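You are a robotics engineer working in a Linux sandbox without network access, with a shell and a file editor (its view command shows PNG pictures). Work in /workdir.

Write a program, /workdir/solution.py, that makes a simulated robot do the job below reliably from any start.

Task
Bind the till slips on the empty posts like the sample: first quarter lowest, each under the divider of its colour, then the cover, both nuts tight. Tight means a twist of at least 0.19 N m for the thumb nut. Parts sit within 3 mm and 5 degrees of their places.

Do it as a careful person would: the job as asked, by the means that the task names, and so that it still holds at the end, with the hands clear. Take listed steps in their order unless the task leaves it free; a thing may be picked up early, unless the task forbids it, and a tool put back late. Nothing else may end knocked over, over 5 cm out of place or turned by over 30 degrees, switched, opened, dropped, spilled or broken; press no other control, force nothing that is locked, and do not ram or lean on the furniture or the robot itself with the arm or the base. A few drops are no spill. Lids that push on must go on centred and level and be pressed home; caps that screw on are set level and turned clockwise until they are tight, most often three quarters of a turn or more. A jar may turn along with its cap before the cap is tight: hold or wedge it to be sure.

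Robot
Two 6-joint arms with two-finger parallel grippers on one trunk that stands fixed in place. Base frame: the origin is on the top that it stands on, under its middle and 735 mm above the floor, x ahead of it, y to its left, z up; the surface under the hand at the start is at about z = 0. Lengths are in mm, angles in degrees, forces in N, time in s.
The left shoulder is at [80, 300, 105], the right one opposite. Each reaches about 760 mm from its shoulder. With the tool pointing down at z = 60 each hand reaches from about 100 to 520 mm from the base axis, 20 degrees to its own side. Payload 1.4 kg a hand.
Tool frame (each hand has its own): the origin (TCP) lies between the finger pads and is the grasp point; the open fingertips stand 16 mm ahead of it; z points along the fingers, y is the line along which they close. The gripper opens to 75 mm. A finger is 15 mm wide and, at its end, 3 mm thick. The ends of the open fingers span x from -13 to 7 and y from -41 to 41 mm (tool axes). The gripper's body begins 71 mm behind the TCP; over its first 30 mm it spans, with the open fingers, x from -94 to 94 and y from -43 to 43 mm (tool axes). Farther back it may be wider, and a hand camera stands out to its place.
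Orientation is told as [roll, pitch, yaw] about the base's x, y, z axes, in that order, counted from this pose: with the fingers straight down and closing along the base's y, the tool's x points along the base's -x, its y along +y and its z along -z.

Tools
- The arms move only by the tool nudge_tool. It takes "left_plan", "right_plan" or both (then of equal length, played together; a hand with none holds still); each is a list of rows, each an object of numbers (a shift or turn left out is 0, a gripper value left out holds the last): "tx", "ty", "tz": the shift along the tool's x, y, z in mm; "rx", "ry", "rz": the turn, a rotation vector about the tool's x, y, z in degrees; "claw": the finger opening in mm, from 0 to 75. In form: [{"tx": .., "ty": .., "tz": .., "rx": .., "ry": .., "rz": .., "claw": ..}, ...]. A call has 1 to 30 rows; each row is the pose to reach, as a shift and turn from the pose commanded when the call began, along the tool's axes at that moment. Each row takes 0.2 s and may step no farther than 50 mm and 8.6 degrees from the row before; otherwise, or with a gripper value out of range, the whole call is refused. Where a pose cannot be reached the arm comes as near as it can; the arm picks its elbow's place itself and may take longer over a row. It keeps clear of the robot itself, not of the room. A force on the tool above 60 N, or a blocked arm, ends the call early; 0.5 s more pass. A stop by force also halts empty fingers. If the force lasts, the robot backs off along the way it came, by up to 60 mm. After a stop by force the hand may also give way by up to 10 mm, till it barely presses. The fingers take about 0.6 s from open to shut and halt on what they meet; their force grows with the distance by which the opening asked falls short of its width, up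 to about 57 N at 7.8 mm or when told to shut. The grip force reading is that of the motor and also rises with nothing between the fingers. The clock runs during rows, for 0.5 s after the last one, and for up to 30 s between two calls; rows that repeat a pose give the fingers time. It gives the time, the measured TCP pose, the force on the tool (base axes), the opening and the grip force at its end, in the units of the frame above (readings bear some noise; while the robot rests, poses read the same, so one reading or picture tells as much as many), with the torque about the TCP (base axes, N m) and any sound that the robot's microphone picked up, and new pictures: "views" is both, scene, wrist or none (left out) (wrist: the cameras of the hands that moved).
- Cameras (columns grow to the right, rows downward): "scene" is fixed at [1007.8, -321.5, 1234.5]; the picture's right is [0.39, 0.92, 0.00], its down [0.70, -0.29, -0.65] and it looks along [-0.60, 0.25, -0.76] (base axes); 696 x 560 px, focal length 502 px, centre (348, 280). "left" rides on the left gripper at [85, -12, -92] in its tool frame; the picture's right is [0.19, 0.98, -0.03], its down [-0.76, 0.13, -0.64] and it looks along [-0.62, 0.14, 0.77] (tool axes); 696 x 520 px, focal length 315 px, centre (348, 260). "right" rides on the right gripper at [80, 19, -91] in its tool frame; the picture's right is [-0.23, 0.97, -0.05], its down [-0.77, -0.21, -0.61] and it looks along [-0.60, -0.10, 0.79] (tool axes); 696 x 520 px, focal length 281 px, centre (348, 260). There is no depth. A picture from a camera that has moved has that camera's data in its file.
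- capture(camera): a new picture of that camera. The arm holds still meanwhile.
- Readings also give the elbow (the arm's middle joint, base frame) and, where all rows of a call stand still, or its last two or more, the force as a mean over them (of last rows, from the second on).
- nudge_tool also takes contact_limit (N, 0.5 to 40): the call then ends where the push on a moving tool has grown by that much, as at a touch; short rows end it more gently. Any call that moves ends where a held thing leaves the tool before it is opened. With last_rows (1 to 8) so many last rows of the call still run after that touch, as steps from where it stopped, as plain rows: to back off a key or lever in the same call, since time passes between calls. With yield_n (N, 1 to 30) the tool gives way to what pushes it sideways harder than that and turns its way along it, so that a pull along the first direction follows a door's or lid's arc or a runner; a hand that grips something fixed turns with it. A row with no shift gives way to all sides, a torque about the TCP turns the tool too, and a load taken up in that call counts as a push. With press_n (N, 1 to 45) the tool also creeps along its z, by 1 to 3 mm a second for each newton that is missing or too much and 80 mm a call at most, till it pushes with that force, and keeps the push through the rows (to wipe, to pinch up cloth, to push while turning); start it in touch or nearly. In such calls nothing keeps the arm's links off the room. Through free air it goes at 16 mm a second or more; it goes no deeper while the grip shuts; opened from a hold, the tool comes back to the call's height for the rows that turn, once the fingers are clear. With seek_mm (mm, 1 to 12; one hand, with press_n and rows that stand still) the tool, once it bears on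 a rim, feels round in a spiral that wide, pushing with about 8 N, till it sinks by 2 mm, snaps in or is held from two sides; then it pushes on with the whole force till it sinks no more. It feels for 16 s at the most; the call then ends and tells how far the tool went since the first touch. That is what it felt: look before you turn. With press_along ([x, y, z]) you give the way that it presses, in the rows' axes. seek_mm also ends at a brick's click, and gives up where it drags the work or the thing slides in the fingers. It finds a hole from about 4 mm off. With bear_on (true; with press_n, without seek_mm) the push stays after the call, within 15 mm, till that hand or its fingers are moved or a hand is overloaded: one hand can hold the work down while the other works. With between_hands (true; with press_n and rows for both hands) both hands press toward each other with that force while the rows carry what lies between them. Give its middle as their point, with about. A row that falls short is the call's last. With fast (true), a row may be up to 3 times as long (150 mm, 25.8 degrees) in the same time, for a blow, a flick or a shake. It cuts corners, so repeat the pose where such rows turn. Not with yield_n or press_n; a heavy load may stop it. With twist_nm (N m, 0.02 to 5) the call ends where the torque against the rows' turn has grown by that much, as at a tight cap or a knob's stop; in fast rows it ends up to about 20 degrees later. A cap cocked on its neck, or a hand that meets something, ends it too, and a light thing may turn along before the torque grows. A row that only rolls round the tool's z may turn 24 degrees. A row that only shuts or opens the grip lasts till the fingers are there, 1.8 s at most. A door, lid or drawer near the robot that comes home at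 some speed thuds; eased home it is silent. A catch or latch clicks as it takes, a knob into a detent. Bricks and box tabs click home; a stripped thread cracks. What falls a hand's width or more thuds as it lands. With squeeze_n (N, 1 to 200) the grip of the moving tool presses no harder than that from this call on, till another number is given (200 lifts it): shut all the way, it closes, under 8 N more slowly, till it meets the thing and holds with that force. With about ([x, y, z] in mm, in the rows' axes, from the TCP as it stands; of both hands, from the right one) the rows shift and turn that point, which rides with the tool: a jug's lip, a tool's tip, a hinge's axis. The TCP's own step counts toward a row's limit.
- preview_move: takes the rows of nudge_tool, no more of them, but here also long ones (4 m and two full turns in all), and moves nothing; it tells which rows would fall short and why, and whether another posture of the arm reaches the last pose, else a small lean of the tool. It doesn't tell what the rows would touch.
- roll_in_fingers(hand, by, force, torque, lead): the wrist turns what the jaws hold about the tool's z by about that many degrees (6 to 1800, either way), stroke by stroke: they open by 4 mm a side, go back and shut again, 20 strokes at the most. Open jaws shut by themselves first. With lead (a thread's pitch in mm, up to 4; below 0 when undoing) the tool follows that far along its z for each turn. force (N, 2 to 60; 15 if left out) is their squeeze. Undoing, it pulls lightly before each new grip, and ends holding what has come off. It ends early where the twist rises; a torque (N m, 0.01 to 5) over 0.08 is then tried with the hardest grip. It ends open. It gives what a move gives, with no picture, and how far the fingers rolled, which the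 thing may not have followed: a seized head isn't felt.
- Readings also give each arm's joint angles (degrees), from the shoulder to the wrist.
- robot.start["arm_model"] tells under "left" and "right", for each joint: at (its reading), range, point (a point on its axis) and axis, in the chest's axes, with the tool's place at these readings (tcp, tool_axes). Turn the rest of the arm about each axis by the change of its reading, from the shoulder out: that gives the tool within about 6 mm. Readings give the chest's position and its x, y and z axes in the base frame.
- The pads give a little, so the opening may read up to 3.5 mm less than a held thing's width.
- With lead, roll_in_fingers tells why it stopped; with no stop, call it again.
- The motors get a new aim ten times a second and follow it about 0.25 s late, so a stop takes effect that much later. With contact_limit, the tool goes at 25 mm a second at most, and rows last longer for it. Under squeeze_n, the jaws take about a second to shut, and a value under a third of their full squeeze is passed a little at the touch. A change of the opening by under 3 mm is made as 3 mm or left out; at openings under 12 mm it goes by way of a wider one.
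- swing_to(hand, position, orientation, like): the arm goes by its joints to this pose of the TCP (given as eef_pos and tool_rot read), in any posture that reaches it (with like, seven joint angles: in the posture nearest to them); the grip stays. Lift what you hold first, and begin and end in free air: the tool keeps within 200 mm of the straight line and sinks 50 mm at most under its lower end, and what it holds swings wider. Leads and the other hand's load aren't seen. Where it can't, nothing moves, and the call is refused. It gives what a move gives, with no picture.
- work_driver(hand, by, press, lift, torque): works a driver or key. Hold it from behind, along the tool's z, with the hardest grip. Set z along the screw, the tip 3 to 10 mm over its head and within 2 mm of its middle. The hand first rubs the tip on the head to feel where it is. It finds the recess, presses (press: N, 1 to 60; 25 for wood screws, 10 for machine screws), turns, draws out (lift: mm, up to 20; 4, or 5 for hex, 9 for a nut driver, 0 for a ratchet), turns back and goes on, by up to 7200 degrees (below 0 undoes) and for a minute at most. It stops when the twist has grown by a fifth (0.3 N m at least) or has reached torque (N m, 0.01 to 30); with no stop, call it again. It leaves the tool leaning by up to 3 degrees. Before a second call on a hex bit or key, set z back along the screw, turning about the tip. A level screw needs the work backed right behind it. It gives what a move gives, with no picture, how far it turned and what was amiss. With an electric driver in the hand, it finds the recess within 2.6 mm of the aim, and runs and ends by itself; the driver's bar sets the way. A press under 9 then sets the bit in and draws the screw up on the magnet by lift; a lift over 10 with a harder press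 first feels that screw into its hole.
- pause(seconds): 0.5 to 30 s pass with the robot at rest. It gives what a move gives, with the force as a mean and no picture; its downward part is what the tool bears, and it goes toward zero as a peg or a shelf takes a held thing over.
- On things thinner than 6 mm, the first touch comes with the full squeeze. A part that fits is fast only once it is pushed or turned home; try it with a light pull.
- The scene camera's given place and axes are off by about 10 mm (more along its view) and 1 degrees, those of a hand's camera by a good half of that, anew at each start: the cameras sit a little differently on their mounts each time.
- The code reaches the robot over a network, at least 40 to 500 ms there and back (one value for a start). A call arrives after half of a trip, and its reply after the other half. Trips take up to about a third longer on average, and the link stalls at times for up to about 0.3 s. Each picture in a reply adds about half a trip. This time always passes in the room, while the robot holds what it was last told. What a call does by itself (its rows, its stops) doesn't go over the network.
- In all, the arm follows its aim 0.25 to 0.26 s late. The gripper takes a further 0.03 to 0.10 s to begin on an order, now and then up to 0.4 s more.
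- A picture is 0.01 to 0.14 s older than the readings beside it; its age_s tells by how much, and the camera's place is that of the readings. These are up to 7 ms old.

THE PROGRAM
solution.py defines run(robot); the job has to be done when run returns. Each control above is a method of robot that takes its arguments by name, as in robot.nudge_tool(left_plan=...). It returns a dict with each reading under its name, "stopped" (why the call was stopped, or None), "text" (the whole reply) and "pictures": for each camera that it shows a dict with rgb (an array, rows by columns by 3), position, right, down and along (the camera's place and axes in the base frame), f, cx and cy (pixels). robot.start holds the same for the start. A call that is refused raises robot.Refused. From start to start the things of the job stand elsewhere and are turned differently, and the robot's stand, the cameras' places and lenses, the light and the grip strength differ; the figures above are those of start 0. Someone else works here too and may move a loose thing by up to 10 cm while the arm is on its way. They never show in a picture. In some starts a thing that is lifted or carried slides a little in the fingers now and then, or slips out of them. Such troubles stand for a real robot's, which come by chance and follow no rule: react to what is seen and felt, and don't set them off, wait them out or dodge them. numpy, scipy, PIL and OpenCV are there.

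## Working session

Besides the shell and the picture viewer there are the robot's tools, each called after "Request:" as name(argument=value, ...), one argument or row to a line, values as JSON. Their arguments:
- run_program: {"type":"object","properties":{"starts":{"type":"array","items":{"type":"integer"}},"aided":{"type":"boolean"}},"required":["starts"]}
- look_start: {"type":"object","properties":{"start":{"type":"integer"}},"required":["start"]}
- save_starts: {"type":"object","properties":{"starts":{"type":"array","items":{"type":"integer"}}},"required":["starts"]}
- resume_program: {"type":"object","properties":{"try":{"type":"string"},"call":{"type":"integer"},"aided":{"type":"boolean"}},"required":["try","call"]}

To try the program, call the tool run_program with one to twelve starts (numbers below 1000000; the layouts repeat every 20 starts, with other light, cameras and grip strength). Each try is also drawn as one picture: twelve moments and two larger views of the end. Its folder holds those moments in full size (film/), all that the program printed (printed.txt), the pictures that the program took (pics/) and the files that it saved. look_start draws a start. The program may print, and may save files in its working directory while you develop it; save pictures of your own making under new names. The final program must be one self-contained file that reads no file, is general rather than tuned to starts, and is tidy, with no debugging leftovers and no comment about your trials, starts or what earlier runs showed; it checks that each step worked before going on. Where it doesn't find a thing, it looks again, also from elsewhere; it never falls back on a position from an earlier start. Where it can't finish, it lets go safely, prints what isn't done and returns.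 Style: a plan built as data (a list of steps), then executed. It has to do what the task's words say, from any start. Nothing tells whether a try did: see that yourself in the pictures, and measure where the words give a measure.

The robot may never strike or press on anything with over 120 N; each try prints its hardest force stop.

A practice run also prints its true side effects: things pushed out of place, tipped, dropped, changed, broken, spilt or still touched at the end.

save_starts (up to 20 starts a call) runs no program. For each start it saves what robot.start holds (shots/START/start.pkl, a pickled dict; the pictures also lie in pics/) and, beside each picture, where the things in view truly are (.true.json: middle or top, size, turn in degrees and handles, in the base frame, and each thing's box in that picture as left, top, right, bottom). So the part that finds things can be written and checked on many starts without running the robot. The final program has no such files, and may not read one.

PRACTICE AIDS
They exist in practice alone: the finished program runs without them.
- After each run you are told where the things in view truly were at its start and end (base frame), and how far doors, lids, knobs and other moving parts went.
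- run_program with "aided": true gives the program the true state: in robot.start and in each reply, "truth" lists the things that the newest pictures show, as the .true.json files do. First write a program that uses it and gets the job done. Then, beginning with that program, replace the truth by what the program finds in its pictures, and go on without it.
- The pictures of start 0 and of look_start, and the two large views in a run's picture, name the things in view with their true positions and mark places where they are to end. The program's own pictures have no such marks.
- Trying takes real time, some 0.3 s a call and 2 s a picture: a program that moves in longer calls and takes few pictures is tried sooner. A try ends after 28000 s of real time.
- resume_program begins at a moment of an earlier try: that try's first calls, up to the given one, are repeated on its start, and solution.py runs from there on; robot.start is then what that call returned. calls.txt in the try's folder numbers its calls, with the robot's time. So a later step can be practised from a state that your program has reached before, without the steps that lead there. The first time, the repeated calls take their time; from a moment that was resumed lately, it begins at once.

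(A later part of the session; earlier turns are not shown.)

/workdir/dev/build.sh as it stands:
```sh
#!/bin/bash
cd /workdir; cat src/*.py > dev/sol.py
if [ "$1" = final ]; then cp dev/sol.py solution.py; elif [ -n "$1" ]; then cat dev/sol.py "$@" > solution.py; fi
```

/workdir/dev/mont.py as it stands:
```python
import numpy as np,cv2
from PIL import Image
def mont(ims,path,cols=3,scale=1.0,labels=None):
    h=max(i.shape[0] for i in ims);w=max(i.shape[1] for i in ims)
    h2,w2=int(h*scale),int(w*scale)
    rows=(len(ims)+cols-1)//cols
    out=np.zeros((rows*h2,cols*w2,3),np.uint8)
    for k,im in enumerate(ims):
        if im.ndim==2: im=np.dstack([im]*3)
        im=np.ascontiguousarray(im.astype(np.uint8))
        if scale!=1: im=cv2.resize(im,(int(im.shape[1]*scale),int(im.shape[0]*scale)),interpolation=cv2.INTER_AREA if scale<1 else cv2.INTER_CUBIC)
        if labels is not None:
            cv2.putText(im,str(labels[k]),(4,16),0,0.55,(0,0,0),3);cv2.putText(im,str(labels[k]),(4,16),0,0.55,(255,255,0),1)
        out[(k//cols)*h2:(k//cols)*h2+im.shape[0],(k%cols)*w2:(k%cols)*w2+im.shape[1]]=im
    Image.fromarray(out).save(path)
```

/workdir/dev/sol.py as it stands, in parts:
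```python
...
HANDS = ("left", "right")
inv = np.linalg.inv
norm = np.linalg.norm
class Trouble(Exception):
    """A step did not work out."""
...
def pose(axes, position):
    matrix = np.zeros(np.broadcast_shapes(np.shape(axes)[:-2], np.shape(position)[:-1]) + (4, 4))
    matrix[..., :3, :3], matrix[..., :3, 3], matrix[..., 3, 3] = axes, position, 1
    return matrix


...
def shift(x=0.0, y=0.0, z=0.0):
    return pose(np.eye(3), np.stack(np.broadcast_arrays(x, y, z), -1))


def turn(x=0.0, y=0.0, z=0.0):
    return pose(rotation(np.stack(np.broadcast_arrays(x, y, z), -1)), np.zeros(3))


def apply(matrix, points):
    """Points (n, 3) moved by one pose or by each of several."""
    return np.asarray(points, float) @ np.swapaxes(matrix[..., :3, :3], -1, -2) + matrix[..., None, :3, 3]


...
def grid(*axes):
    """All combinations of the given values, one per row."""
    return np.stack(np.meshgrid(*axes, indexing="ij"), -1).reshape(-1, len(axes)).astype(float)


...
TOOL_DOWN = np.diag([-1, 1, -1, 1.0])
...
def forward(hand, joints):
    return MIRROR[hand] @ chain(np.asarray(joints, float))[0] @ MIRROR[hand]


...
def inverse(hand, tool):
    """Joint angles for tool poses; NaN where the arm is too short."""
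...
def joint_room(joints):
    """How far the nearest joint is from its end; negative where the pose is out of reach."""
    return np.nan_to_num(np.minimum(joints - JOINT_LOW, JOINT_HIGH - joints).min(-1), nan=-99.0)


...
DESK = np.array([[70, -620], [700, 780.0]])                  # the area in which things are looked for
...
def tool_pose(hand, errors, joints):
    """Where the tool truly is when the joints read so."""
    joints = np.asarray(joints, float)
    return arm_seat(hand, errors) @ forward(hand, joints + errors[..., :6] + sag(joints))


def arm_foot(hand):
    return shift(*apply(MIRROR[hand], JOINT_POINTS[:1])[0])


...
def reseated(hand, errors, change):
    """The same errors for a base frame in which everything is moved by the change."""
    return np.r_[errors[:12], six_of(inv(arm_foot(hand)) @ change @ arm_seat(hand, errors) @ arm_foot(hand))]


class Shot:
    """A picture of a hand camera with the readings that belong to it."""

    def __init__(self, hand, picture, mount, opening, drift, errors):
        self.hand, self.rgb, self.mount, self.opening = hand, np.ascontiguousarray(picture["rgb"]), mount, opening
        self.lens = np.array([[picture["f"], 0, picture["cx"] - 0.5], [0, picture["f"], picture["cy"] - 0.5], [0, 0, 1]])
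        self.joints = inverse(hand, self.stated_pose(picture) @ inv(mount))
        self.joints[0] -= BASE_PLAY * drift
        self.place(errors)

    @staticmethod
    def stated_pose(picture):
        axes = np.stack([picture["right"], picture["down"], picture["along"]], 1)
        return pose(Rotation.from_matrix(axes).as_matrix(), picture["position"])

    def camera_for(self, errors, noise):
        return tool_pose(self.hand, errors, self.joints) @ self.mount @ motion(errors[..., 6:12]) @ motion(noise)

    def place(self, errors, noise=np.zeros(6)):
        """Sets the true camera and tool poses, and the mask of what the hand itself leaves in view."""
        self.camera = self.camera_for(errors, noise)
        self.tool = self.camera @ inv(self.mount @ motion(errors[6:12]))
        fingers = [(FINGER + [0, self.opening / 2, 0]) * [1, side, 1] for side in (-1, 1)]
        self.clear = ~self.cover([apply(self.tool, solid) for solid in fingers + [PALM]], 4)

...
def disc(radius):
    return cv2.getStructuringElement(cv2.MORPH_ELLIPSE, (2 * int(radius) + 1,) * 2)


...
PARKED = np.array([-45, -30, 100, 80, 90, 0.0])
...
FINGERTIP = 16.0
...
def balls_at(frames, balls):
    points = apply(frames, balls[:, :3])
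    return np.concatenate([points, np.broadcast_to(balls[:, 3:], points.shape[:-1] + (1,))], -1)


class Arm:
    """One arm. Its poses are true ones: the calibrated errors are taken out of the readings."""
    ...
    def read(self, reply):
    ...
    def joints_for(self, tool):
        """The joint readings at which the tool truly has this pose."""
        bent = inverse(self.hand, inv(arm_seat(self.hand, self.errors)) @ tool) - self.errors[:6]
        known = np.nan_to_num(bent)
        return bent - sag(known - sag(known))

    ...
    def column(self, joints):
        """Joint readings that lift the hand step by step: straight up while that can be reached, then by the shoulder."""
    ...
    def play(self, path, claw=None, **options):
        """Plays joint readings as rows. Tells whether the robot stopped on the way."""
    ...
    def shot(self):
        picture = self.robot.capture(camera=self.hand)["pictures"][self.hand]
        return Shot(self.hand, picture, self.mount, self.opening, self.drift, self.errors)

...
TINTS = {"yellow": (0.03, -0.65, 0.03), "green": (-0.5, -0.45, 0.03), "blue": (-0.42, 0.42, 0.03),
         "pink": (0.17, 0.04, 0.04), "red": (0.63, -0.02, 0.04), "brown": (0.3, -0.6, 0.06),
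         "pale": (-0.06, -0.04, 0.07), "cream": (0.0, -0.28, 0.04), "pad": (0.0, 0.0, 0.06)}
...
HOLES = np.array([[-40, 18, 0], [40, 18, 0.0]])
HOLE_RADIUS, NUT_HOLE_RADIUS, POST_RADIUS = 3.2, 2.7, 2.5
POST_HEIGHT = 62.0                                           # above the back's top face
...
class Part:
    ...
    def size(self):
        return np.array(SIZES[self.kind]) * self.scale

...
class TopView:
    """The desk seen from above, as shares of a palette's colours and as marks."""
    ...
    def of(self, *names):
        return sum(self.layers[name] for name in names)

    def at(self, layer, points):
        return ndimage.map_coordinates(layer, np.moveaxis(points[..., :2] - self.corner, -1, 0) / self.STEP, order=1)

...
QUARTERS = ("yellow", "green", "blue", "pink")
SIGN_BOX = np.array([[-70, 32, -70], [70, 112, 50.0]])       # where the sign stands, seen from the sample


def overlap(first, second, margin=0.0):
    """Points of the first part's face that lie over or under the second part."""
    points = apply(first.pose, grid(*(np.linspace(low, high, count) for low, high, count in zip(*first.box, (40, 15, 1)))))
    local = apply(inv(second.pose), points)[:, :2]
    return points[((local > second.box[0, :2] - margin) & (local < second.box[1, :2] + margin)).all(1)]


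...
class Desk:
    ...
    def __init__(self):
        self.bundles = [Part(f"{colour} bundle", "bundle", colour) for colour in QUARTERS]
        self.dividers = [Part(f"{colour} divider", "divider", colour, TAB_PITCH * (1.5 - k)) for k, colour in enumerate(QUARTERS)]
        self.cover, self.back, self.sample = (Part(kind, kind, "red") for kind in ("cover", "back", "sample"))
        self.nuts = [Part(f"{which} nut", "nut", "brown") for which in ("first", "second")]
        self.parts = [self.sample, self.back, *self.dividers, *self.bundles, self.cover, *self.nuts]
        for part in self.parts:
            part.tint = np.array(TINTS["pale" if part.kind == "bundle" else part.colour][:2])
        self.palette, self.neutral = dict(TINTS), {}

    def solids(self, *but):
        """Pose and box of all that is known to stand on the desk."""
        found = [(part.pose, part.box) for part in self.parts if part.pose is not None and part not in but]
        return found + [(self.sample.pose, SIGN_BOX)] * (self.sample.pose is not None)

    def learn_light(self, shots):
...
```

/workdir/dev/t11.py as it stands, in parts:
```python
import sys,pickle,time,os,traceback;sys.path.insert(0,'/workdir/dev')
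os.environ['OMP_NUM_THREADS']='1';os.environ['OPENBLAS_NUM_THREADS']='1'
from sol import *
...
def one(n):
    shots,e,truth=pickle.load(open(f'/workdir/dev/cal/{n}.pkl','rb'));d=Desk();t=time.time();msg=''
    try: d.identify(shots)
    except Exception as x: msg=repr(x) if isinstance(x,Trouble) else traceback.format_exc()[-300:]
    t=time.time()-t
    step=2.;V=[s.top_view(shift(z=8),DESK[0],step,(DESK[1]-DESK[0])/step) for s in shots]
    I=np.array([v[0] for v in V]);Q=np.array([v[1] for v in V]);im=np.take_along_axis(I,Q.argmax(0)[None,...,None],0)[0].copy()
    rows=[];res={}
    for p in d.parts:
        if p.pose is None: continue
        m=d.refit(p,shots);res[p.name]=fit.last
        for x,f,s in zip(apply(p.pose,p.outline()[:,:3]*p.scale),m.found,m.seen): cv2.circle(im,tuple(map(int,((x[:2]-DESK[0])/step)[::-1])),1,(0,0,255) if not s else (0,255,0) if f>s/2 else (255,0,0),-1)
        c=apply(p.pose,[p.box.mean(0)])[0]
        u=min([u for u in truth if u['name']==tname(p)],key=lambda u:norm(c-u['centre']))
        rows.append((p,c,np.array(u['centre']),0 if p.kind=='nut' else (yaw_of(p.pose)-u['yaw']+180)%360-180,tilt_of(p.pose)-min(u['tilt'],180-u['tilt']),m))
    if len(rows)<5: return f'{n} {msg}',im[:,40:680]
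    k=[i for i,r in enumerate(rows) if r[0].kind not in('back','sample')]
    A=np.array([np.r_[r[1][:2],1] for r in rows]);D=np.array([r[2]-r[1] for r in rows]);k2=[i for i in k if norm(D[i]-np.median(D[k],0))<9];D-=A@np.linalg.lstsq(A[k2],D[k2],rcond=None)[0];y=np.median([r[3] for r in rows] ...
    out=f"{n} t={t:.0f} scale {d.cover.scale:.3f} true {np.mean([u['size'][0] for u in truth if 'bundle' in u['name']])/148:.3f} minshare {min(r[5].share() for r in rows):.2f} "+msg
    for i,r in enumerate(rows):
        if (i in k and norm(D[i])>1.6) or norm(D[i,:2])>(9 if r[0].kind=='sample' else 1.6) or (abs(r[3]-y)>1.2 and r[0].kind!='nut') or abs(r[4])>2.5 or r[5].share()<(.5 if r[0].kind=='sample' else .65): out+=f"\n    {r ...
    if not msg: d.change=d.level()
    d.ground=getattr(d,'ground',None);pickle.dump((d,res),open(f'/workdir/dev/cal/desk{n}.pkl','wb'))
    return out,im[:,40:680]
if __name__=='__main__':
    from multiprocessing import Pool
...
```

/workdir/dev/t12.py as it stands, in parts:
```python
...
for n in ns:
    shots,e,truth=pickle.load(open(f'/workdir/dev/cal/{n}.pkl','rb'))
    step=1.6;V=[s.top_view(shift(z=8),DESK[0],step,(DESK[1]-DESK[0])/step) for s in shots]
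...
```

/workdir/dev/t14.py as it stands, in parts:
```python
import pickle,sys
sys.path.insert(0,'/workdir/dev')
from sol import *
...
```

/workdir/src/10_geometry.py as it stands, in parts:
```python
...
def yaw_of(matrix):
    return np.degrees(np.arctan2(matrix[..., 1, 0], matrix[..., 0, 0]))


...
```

View /workdir/v/a.png

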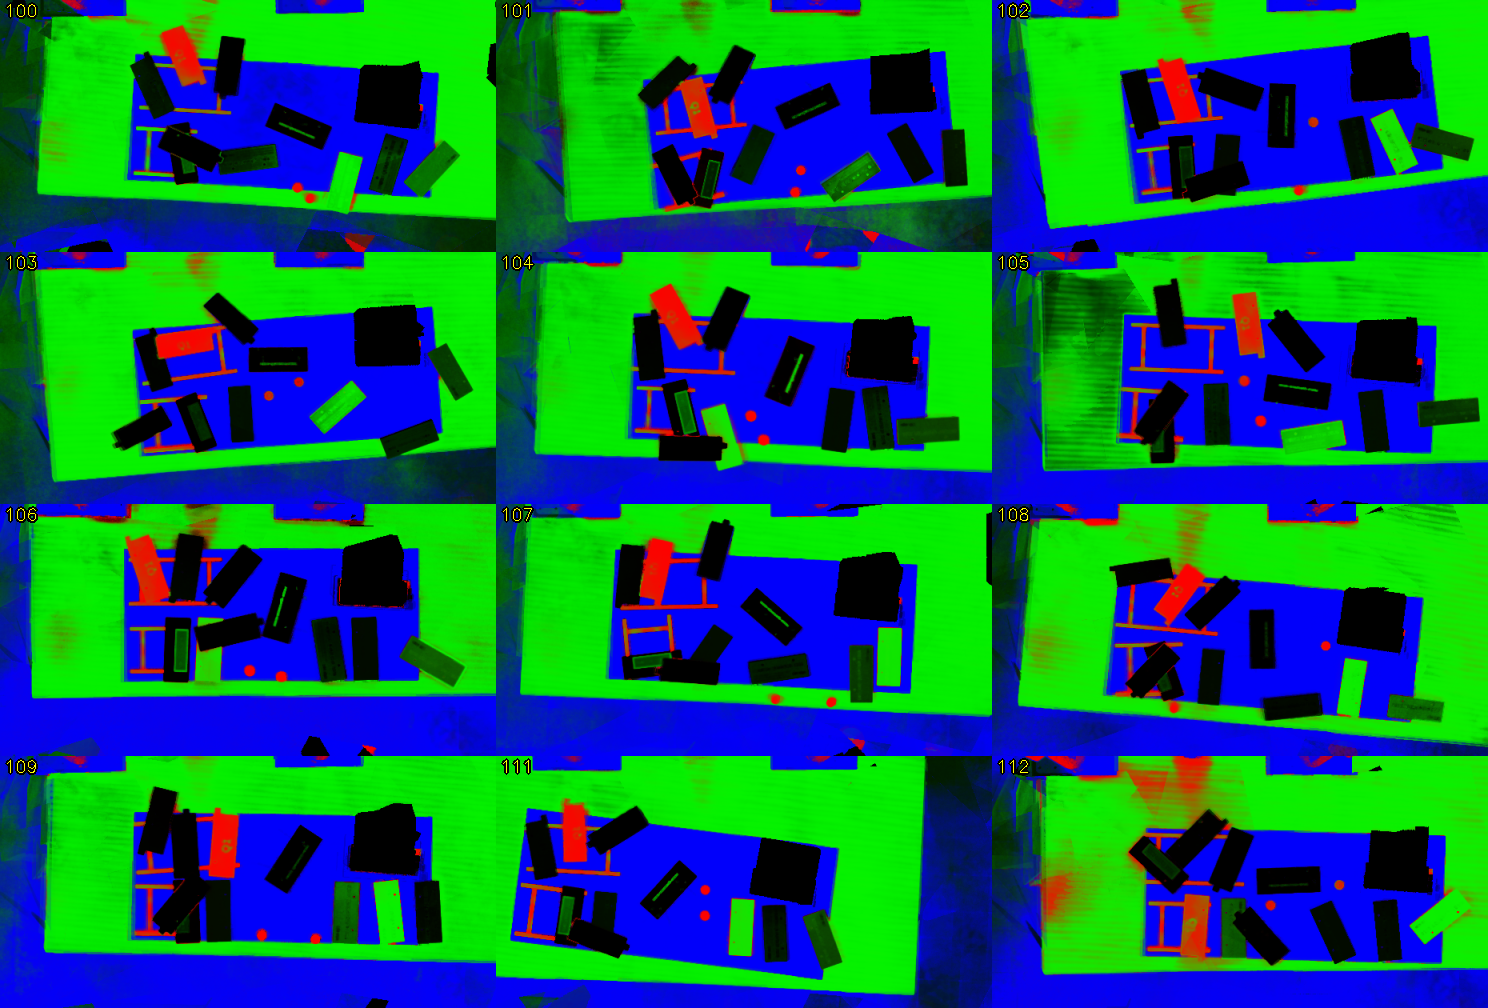

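```bash
cd /workdir && python - <<'E'
p='/workdir/src/50_desk.py';s=open(p).read()
s=s.replace('''SIGN_BOX = np.array([[-70, 32, -70], [70, 112, 50.0]])       # where the sign stands, seen from the sample
''','''SIGN_BOX = np.array([[-70, 32, -70], [70, 112, 50.0]])       # where the sign stands, seen from the sample
POST_BOX = np.array([[-POST_RADIUS, -POST_RADIUS, -POST_HEIGHT], [POST_RADIUS, POST_RADIUS, 0]])
PAD_THICKNESS = 3.6
''')
s=s.replace('''        self.palette, self.neutral = dict(TINTS), {}

''','''        self.palette, self.neutral, self.ground = dict(TINTS), {}, None
        self.stack = [self.back]                             # the back and the plates on its posts

    def tips(self):
        return self.back.pose @ shift(*((HOLES + [0, 0, POST_HEIGHT]) * self.back.scale).T)

    def seat(self, part):
        """Where the next plate belongs."""
        return self.back.pose @ shift(z=sum(plate.size[2] for plate in self.stack[1:]) + part.size[2])

    def lying_on(self, part):
        """The loose parts that lie on this one."""
        return [other for other in self.parts[2:] if other is not part and other not in self.stack
                and np.sum(apply(inv(part.pose), overlap(other, part))[:, 2] > other.size[2] / 2) > 2]

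''')
s=s.replace('''        return found + [(self.sample.pose, SIGN_BOX)] * (self.sample.pose is not None)
''','''        if self.back.pose is not None:
            found += [(tip, POST_BOX * self.back.scale) for tip in self.tips()]
        return found + [(self.sample.pose, SIGN_BOX)] * (self.sample.pose is not None)
''')
s=s.replace('''    @staticmethod
    def settle(part, matches):''','''    def map_ground(self):
        """Notes where the pad lies, where rests stand or may be hidden on it, and where there surely is desk."""
        def cells(points):
            hull = cv2.convexHull(np.int32((points[:, :2] - self.ground.corner)[:, ::-1] / TopView.STEP))
            return cv2.fillConvexPoly(np.zeros_like(bare), hull, 1)

        bare = np.float32(self.ground.of("pad") > 0.5)
        padded = cv2.morphologyEx(bare, cv2.MORPH_CLOSE, disc(25))
        for part in self.parts:
            corners = apply(part.pose, grid(*(part.box + [[-6, -6, 0], [6, 6, 0]]).T))
            if corners[:, 2].max() < part.size[2] + 3:
                bare = np.maximum(bare, cells(corners))
        inner = cells(np.array([frame[:3, 3] for frame in [part.pose for part in self.parts] + [*map(arm_foot, HANDS)]]))
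        self.ground.layers.update(padded=padded, rough=cv2.morphologyEx(padded * (1 - bare), cv2.MORPH_OPEN, disc(1)), inner=inner)

    @staticmethod
    def settle(part, matches):''')
open(p,'w').write(s)
p='/workdir/src/30_arm.py';s=open(p).read()
s=s.replace('''        picture = self.robot.capture(camera=self.hand)["pictures"][self.hand]
        return Shot(self.hand, picture, self.mount''','''        self.play([inverse(self.hand, self.aim)] * 2, views="wrist")
        return Shot(self.hand, self.reply["pictures"][self.hand], self.mount''')
open(p,'w').write(s)
E
cat > src/55_planning.py <<'E'

# ---------------------------------------------------------------- choosing grips, resting places and routes

BITES = {"bundle": 7.0, "divider": 2.0, "cover": 2.0, "nut": 9.0}      # how far the fingertips have to get down a part's side
FINGER_PLAY = 5.0                                            # between an open finger and the part
CRUISE = 85.0                                                # hands and loads travel above this height
MAST = (np.eye(4), np.array([[-55, -55, 0], [55, 55, 900.0]]))
PARKED_BOX = np.array([[-90, -75, 0], [75, 75, 450.0]])


def clearance(balls, solids):
    """The smallest gap between balls and solids; these reach down to the desk."""
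    gaps = np.full(balls.shape[:-2], 99.0)
    for frame, box in solids:
        local = apply(inv(frame), balls[..., :3])
        outside = np.maximum(np.maximum(box[0] - [0, 0, 200] - local, local - box[1]), 0)
        gaps = np.minimum(gaps, (norm(outside, axis=-1) - balls[..., 3]).min(-1))
    return gaps


def part_balls(part):
    spans = [np.linspace(low + 4, high - 4, int((high - low) / 14) + 1) for low, high in part.box.T[:2]]
    return grid(*spans, [-part.size[2] / 2], [7])


def wide_of(part):
    return part.size[1] + 2 * FINGER_PLAY


def grips_on(part):
    """Tool poses on a part: turned, moved along it, leaning about the closing line and, at need, a little sideways."""
    yaws, offsets = (np.arange(0, 360, 15), [0]) if part.kind == "nut" else ([0, 180], np.arange(-64, 65, 16))
    yaw, offset, lean, roll = grid(yaws, offsets, np.arange(-42, 43, 7), [-4, 0, 4] if part.size[2] > 6 else [0]).T
    dip = 6 * np.abs(np.sin(np.radians(lean))) + part.size[1] / 2 * np.abs(np.radians(roll))
    return (turn(z=yaw) @ shift(offset * part.scale, 0, dip - BITES[part.kind]) @ turn(x=roll) @ turn(y=lean)
            @ TOOL_DOWN @ shift(z=-FINGERTIP))


def awkwardness(grips):
    """0 for an upright grip in the middle. Leaning toward the camera costs most, as it flattens the view."""
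    roll, lean = np.degrees(np.arcsin([grips[..., 2, 1], grips[..., 2, 0]]))
    offset = norm(apply(grips, [[0, 0, FINGERTIP]])[..., 0, :2], axis=-1)
    return (offset / 45) ** 2 + (lean / np.where(lean < 0, 20, 28)) ** 2 + (roll / 2.5) ** 2


@dataclass
class Leg:
    """One hand takes the part in this grip to a place: its goal, or a resting place for the next grip."""
    arm: Arm
    grip: np.ndarray
    place: np.ndarray
    last: bool
    cost: float


class Planner:
    def __init__(self, desk, arms):
        self.desk, self.arms = desk, arms

    def obstacles(self, arm, *but):
        return self.desk.solids(*but) + [MAST] + [(arm_foot(hand), PARKED_BOX) for hand in HANDS if not arm or hand != arm.hand]

    def route(self, arm, goal):
        """Joint readings up from where the arm is, across at the lowest level that is clear, and down to the goal."""
        def balls(joints):
            load = [balls_at(tool_pose(arm.hand, arm.errors, joints) @ inv(arm.grip), part_balls(arm.load))] if arm.load else []
            return np.concatenate([arm.balls(joints, arm.opening)] + load, -2)

        def lowest(joints):
            return (balls(joints) @ [0, 0, 1, -1]).min(-1)

        columns = [arm.column(joints) for joints in (inverse(arm.hand, arm.aim), goal)]
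        for level in CRUISE + np.arange(0, 120, 20):
            up, down = (column[:1 + np.sum(np.maximum.accumulate(lowest(column)) < level)] for column in columns)
            across = np.linspace(up[-1], down[-1], 40)
            if lowest(across).min() > CRUISE - 5 and clearance(balls(across), self.obstacles(arm, arm.load)).min() > 12:
                return np.vstack([up, down[::-1]])
        raise Trouble(f"the {arm.hand} arm finds no free way")

    def pose_costs(self, arm, part, tools):
        """Small where the open hand has room and the joints are far from their ends, infinite where it can't be."""
        joints = arm.joints_for(tools)
        room, costs = joint_room(joints), np.full(joints.shape[:-1], np.inf)
        gaps = clearance(arm.balls(joints[room > 2], wide_of(part)), self.obstacles(arm, part, *self.desk.stack[1:]))
        costs[room > 2] = np.where(gaps > 0, 4 / room[room > 2] + 3 / (1 + gaps ** 2 / 4), np.inf)
        return costs

    def pick_costs(self, arm, part, grips):
        tools = part.pose @ grips
        tips = apply(tools, grid([-8, 0, 8], np.outer([-1, 1], part.size[1] / 2 + np.array([5, 9])).ravel(), [FINGERTIP]))
        rough = self.desk.ground.at(self.desk.ground.of("rough"), tips).mean(-1)
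        return self.pose_costs(arm, part, tools) + awkwardness(grips) * (1 if part.size[2] > 6 else 1.5) + 3 * rough

    def goal_costs(self, arm, part, grips, goals):
        """For each grip and goal: how well the part can be lowered there from above the posts."""
        over = shift(z=self.desk.tips()[0, 2, 3] + part.size[2] + 8 - goals[:, 2, 3]) @ goals
        raised = shift(z=2) @ goals
        costs = sum(self.pose_costs(arm, part, frames @ grips[:, None]) for frames in (raised, over)) / 2
        return costs + awkwardness(grips)[:, None] * (40 if part.kind == "nut" else 3)

    def resting_places(self, part):
        """Poses on free, even ground, and how much speaks against each."""
        ground, outline = self.desk.ground, part_balls(part)
        x, y, yaw = grid(*(np.arange(low, high, 24) for low, high in DESK.T), np.arange(0, 360, 20)).T
        places = shift(x, y, part.size[2]) @ turn(z=yaw)
        places = places[ground.at(ground.of("inner"), apply(places, grid(*part.box.T))).min(-1) > 0.5]
        gaps = clearance(balls_at(places, outline), self.obstacles(None, part))
        places, gaps = places[gaps > 10], gaps[gaps > 10]
        rough, padded = (ground.at(layer, apply(places, outline[:, :3]))
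                         for layer in (cv2.dilate(ground.of("rough"), disc(7)), ground.of("padded")))
        costs = 8 * rough.max(-1) + 20 * rough.mean(-1) + np.ptp(padded, axis=-1) + 100 / gaps ** 2
        places[:, 2, 3] -= PAD_THICKNESS * (1 - padded.max(-1))
        return places, costs

    def leg(self, part, goals, aside=False):
        """The first leg of the best way to one of the goal poses; a held part keeps its grip."""
        grips, legs, picks = grips_on(part), [], []
        for arm in [arm for arm in self.arms if arm.load is part] or self.arms:
            own = arm.grip[None] if arm.load else grips
            costs = np.zeros(1) if arm.load else self.pick_costs(arm, part, grips)
            own, costs = own[np.isfinite(costs)], costs[np.isfinite(costs)]
            for side in (own[:, 1, 1] >= 0, own[:, 1, 1] < 0):
                picks += [(arm, own[side][k], costs[side][k]) for k in np.argsort(costs[side])[:2]]
            if len(own) and not aside:
                totals = costs[:, None] + self.goal_costs(arm, part, own, goals)
                k, goal = np.unravel_index(totals.argmin(), totals.shape)
                legs.append(Leg(arm, own[k], goals[goal], True, totals.min()))
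        if picks and min([leg.cost for leg in legs], default=np.inf) > min(cost for _, _, cost in picks) + 4:
            legs += self.legs_to_rest(part, grips, goals, picks)
        best = min(legs, key=lambda leg: leg.cost, default=None)
        if best is None or np.isinf(best.cost):
            raise Trouble(f"no hand can get at the {part.name}")
        return best

    def legs_to_rest(self, part, grips, goals, picks):
        """For each way to pick the part up, the resting place from which it best gets on."""
        places, costs = self.resting_places(part)
        onward = 30 + norm((places - goals[0])[:, :2, 3], axis=1) / 20
        grips = grips[awkwardness(grips) < (0.01 if part.kind == "nut" else 1.5)][::6 if part.kind == "nut" else 1]
        for arm in self.arms:
            finish = self.goal_costs(arm, part, grips, goals).min(1) + awkwardness(grips)
            for side in (grips[:, 1, 1] >= 0, grips[:, 1, 1] < 0):
                if np.isfinite(finish[side].min()):
                    grip = grips[side][finish[side].argmin()]
                    onward = np.minimum(onward, finish[side].min() + self.pose_costs(arm, part, places @ grip))
        for arm, grip, cost in picks:
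            totals = 3 + cost + costs + onward + self.pose_costs(arm, part, places @ grip)
            if len(totals):
                yield Leg(arm, grip, places[totals.argmin()], False, totals.min())

E
cat > dev/t15.py <<'E'
import sys,pickle,time,os,traceback;sys.path.insert(0,'/workdir/dev')
os.environ['OMP_NUM_THREADS']='1';os.environ['OPENBLAS_NUM_THREADS']='1'
from sol import *
from mont import mont
cv2.setNumThreads(1)
def load(n):
    _,e,truth=pickle.load(open(f'/workdir/dev/cal/{n}.pkl','rb'));d,_=pickle.load(open(f'/workdir/dev/cal/desk{n}.pkl','rb'))
    d.stack=[d.back];d.map_ground();arms=[]
    for h in HANDS:
        a=Arm.__new__(Arm);a.hand=h;a.errors=reseated(h,e[h],d.change);a.load=a.grip=None;a.opening=75;a.aim=forward(h,PARKED);arms.append(a)
    return d,arms,Planner(d,arms)
def gs(g): return f"{apply(g,[[0,0,16]])[0,0]:.0f}/{np.degrees(np.arcsin(g[2,0])):.0f}"+('r' if abs(g[2,1])>.02 else '')
def one(n):
    d,arms,P=load(n);out=f'{n}';g=d.ground;t=time.time()
    im=(np.dstack([g.of('rough'),g.of('inner')*.4,g.of('padded')*.6])*255).astype(np.uint8)
    def draw(p,c): cv2.polylines(im,[cv2.convexHull(np.int32((apply(p.pose,grid(*p.box.T))[:,:2]-g.corner)[:,::-1]/2))],True,c)
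    for p in d.parts: draw(p,(255,255,255))
    def go(a,T,k):
        q=a.column(a.joints_for(T))[k];P.route(a,q);a.aim=forward(a.hand,q)
    def move(p,goals,aside):
        nonlocal out
        for o in d.lying_on(p): move(o,d.seat(o)[None],True)
        out+=' | '+p.name[0]+p.kind[0].upper()+'*'*aside
        for k in range(4):
            L=P.leg(p,goals,aside);a=L.arm;out+=f" {a.hand[0].upper()}{gs(L.grip)}"+(f"({L.cost:.0f})" if L.cost>8 else '')
            go(a,p.pose@L.grip,0);a.load,a.grip=p,L.grip;go(a,L.place@L.grip,14 if L.last else 0);a.load=None
            p.pose=L.place
            if not L.last: draw(p,(255,255,0))
            if L.last or aside: return
    for p in [x for pair in zip(d.bundles,d.dividers) for x in pair]+[d.cover]:
        try: move(p,d.seat(p)[None],False)
        except Trouble as x: out+=f' !!{x}'
        p.pose=d.seat(p);d.stack.append(p)
    for p,h in zip(d.nuts,HOLES):
        try: move(p,d.seat(p)@shift(*h*p.scale)@turn(z=np.arange(0,360,15)),False)
        except Trouble as x: out+=f' !!{x}'
    return out.replace('-0','0').replace('0/0','')+f' t={time.time()-t:.0f}',im[:,120:680]
if __name__=='__main__':
    from multiprocessing import Pool
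    ns=list(map(int,sys.argv[1:])) or list(range(100,120));R=Pool(2).map(one,ns)
    for o,_ in R: print(o)
    mont([r[1] for r in R],'/workdir/v/a.png',4,.68,ns)
E
dev/build.sh; time python dev/t15.py
```

```text
100 | yB L0/-7 | yD L | gB L0/7 | gD L0/7 | bB L | bD L | pB L | pD L | cC R0/-7 L | fN L | sN L t=2
101 | yB L | yD L15/0 | gB L-15/-14 L | gD R0/-14 L | bB L | bD L | pB L | pD L | cC L15/-14 | fN L | sN L t=2
102 | yB L16/0 | yD L16/0 | gB L16/-7 | gD L-16/-14 L | bB L16/0 | bD L | pB L L | pD L | cC L33/-14 | fN L | sN L t=2
103 | yB L | yD L | gB L | gD R L | bB L | bD L15/0 | pB !!no hand can get at the pink bundle | pD L-15/7 | cC L15/7 | fN L | sN L t=2
104 | gD* L34/35(9) | yB L17/-14 | yD L | gB L34/-21 L | gD L | bB L | bD R L | pB L0/-7 L | pD L0/-7 | cC R0/-7 L | fN L | sN L t=3
105 | yB L | yD L | gB L17/21 | gD R-17/-7 L | bB L0/-7 | bD L | pB L0/-7 | pD L | cC R-17/-7 L | fN L | sN L t=2
106 | gD* L17/0(57) !!the left arm finds no free way | yD R-17/0(22) R(22) R(22) R(22) | gB L17/0(24) !!the left arm finds no free way | gD L17/0(24) L !!the left arm finds no free way | bB L0/-7(22) !!the left arm finds no free way | bD L0/-7(19) L17/0 | pB L | pD L | cC L0/-14 L | fN L | sN L t=4
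107 | yB L | pD* L16/-14 | yD L | gB L | gD L0/7 | bB L0/-7 | bD L-16/0 | pB L | pD L | cC R L | fN L | sN L t=2
108 | yB L0/-7 L | yD R15/0 L | gB L0/28 L | gD R30/-7 L | bB L0/-14 L | bD L | pB L0/21 L | pD R !!the right arm finds no free way | cC R L | fN L | sN R0/-28 L t=5
109 | yB L0/-7 L | yD L | gB L L | gD R0/-7 L | bB L0/-7 L | bD L | pB L0/-7 | pD R34/0 L | cC R0/-7 L | fN L | sN L t=3
110 | yB L | yD L | gB R0/-14 L | gD R17/0 L | bB L0/-7 L | bD R-17/0 L | pB L0/-7 | pD R L | cC R-17/-7 L | fN L0/21 L | sN L0/-42(8) L t=6
111 | yB L0/-7 R | yD R15/0 | gB L0/-7 R | gD R-15/-7 | bB R | bD R | pB L-15/-14 | pD R | cC R-15/0 | fN R | sN R t=2
112 | yB Lr L | yD L-16/-14 | gD* L0/-7 | gB L0/-7 | gD L | bB L | bD L | pB L0/-7 | pD L | cC L16/0 | fN L | sN L t=2
113 | yB R | yD R-15/7 | gB L0/-7 | gD R0/7 | bB L R | bD R-15/0 | pB L0/-7 R | pD R | cC R | fN R | sN R0/21 R t=3
114 | yB L L0/-7 | bD* R-17/0 | yD L0/-7 | gB L17/-28 L0/-7 | gD R5 L0/-7 | bB L0/-7 | bD L0/-7 | pB L-17/14 L0/-7 | pD R-17/0 L0/-7 | cC R17/0 L0/-7 | fN L0/28(38) L0/7 | sN R0/14 L t=6
115 | yB L R | pD* R | yD R16/0 | gB L0/-7 R | gD R16/0 | bB L0/-7 | bD R | pB R | pD R | cC R-31/-7 R | fN R | sN L t=2
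116 | yB L(9) L | yD L | gB L | gD R !!the right arm finds no free way | bB L | bD L-17/0 | pB L L | pD L17/-7 !!the left arm finds no free way | cC R !!the right arm finds no free way | fN L | sN L t=2
117 | yB L | yD L | gB L0/-7 | gD L0/-7 | bB L0/-7 | bD L0/7 !!the left arm finds no free way | pB L | pD R L | cC R0/-7 L | fN L | sN R0/21 L t=3
118 | yB L R | yD R | gB L0/-7 | gD R-34/-7(8) L0/-7 | bB L0/-7 | bD R | pB R R !!the right arm finds no free way | pD R-17/14 | cC R | fN R | sN R t=2
119 | yB L0/-7 | yD L | gB L0/-7 | gD R0/7 L | bB L | bD L | pB L | pD L | cC L0/-14 | fN L | sN L t=1
real	0m30.009s
user	0m55.906s
sys	0m1.014s
```

```bash
cd /workdir && ls src
```

```text
10_geometry.py
20_calibration.py
30_arm.py
40_vision.py
50_desk.py
55_planning.py
```

View /workdir/v/a.png

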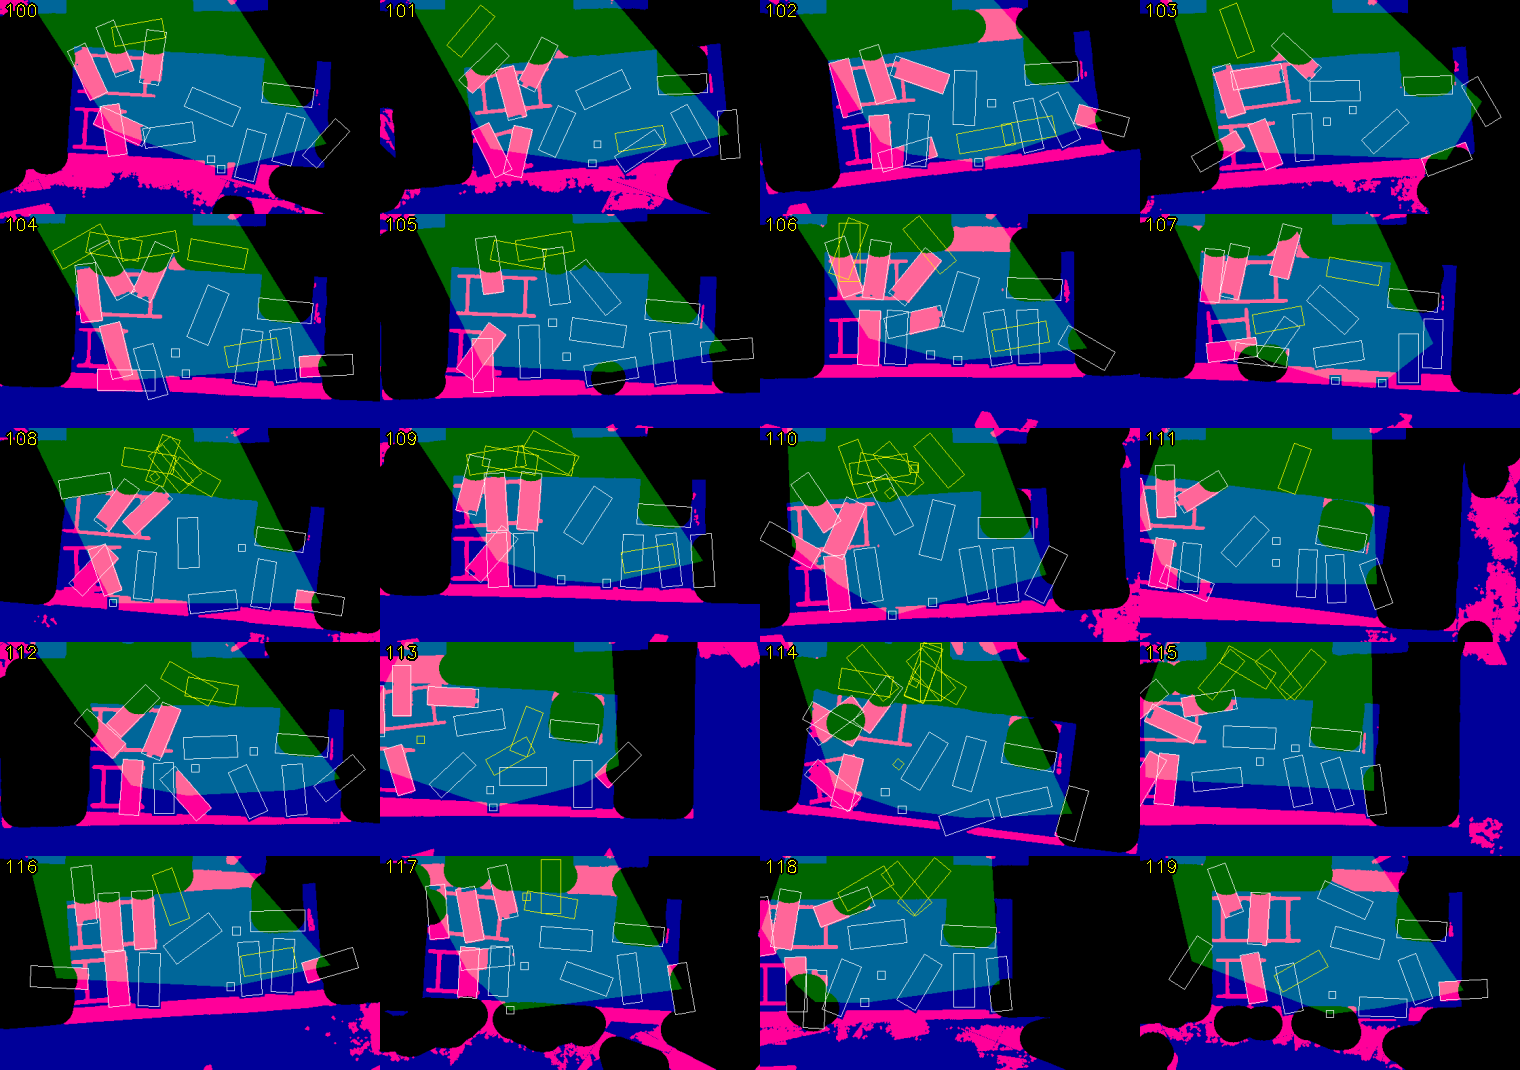

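```bash
cd /workdir && python - <<'E'
p='/workdir/src/55_planning.py';s=open(p).read()
s=s.replace("MAST = (np.eye(4), np.array([[-55, -55, 0], [55, 55, 900.0]]))","MAST = (np.eye(4), np.array([[-45, -45, 0], [45, 45, 900.0]]))")
s=s.replace('''        for level in CRUISE + np.arange(0, 120, 20):
            up, down = (column[:1 + np.sum(np.maximum.accumulate(lowest(column)) < level)] for column in columns)
            across = np.linspace(up[-1], down[-1], 40)
            if lowest(across).min() > CRUISE - 5 and clearance(balls(across), self.obstacles(arm, arm.load)).min() > 12:
                return np.vstack([up, down[::-1]])
''','''        bulge = np.outer(np.sin(np.linspace(0, np.pi, 40)), np.arange(6) == 0)
        for margin, swerve, level in grid([12, 0], [0, 25], CRUISE + np.arange(0, 120, 20)):
            up, down = (column[:1 + np.sum(np.maximum.accumulate(lowest(column)) < level)] for column in columns)
            across = np.linspace(up[-1], down[-1], 40) - swerve * bulge
            if lowest(across).min() > CRUISE - 5 and clearance(balls(across), self.obstacles(arm, arm.load)).min() > margin:
                return np.vstack([up, across, down[::-1]])
''')
s=s.replace("[-4, 0, 4] if","[-6, -3, 0, 3, 6] if")
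s=s.replace("+ 100 / gaps ** 2\n","+ 100 / gaps ** 2\n        costs += (160 / norm(places[:, :2, 3], axis=1)) ** 6\n")
open(p,'w').write(s)
E
dev/build.sh; python - <<'E'
import sys;sys.path.insert(0,'/workdir/dev')
from t15 import *
np.set_printoptions(precision=1,suppress=True,linewidth=200)
for n in (106,114):
    d,arms,P=load(n);a=arms[0];p=d.bundles[0];print(d.back.pose[:3,3],yaw_of(d.back.pose),d.sample.pose[:3,3],yaw_of(d.sample.pose))
    for f in (0,180):
        q=a.joints_for(d.seat(p)@turn(z=f)@shift(z=11)@TOOL_DOWN);print(q);B=a.balls(q,wide_of(p))
        for k,s in enumerate(P.obstacles(a,p)):
            c=clearance(B[:,None],[s])
            if c.min()<5: print('  ',k,s[0][:3,3],c.argmin(),c.min(),B[c.argmin()])
E
```

```text
[328.6 211.    5.7] -16.41764301401936 [290.9 428.2  61.6] 87.43175573836376
[ 16.6  16.9 109.6  55.   89.3   1.4]
[  17.    -1.3  130.5   52.2   89.3 -178.2]
[420.8 105.1   5.5] 149.04445176825217 [410.  413.2  60.2] 79.75685008837503
[ 26.3  24.7  98.   62.1  88.7 174.3]
[26.9 44.8 65.5 74.4 88.7 -5.1]
```

```bash
cd /workdir && sed -i "s/except Trouble as x: out+=f' !!{x}'/except Trouble as x: out+=f' !!{x}';arms[0].load=arms[1].load=None/" dev/t15.py && python dev/t15.py 103 106 108 114 116 117 118
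```

```text
103 | yB L | yD L | gB L | gD R L | bB L | bD L15/0 | pB L-60/28r(14) L | pD L-15/7 | cC L15/7 | fN L | sN L t=3
106 | gD* R17/-21(52) | yB R0/-7(26) L17/0 | yD L | gB L17/-7(22) L | gD L51/28(20) L | bB L0/-7(22) L | bD L | pB L | pD L | cC L0/-14 L | fN L | sN L t=4
108 | yB L0/-7 L | yD L15/-7 L | gB L0/28 L | gD R30/-7 L | bB L0/-14 L | bD L | pB L0/21 L | pD L L | cC R0/-7 L | fN L | sN R0/-28 L t=6
114 | yB L L0/-7 | bD* R-17/-7 | yD L0/-7 | gB L17/-28 L0/-7 | gD R5 L0/-7 | bB L0/-7 | bD L0/-7 | pB L-17/14 L0/-7 | pD R-17/0 L0/-7 | cC R17/-7 L0/-7 | fN L0/28(38) L0/7 | sN R0/14 L t=7
116 | yB L(9) L | yD L | gB L | gD R-17/28 | bB L | bD L-17/0 | pB L L | pD L0/-7 | cC L-17/-7 L | fN L | sN L t=3
117 | yB L | yD L | gB L0/-7 | gD L0/-7 | bB L0/-7 | bD L | pB L | pD R L | cC R0/-7 L | fN L | sN R0/21 L t=5
118 | yB L R | yD R | gB L0/-7 | gD R-34/-7(9) R | bB L0/-7 | bD R | pB R R | pD R-17/14 | cC R | fN R | sN R t=3
```

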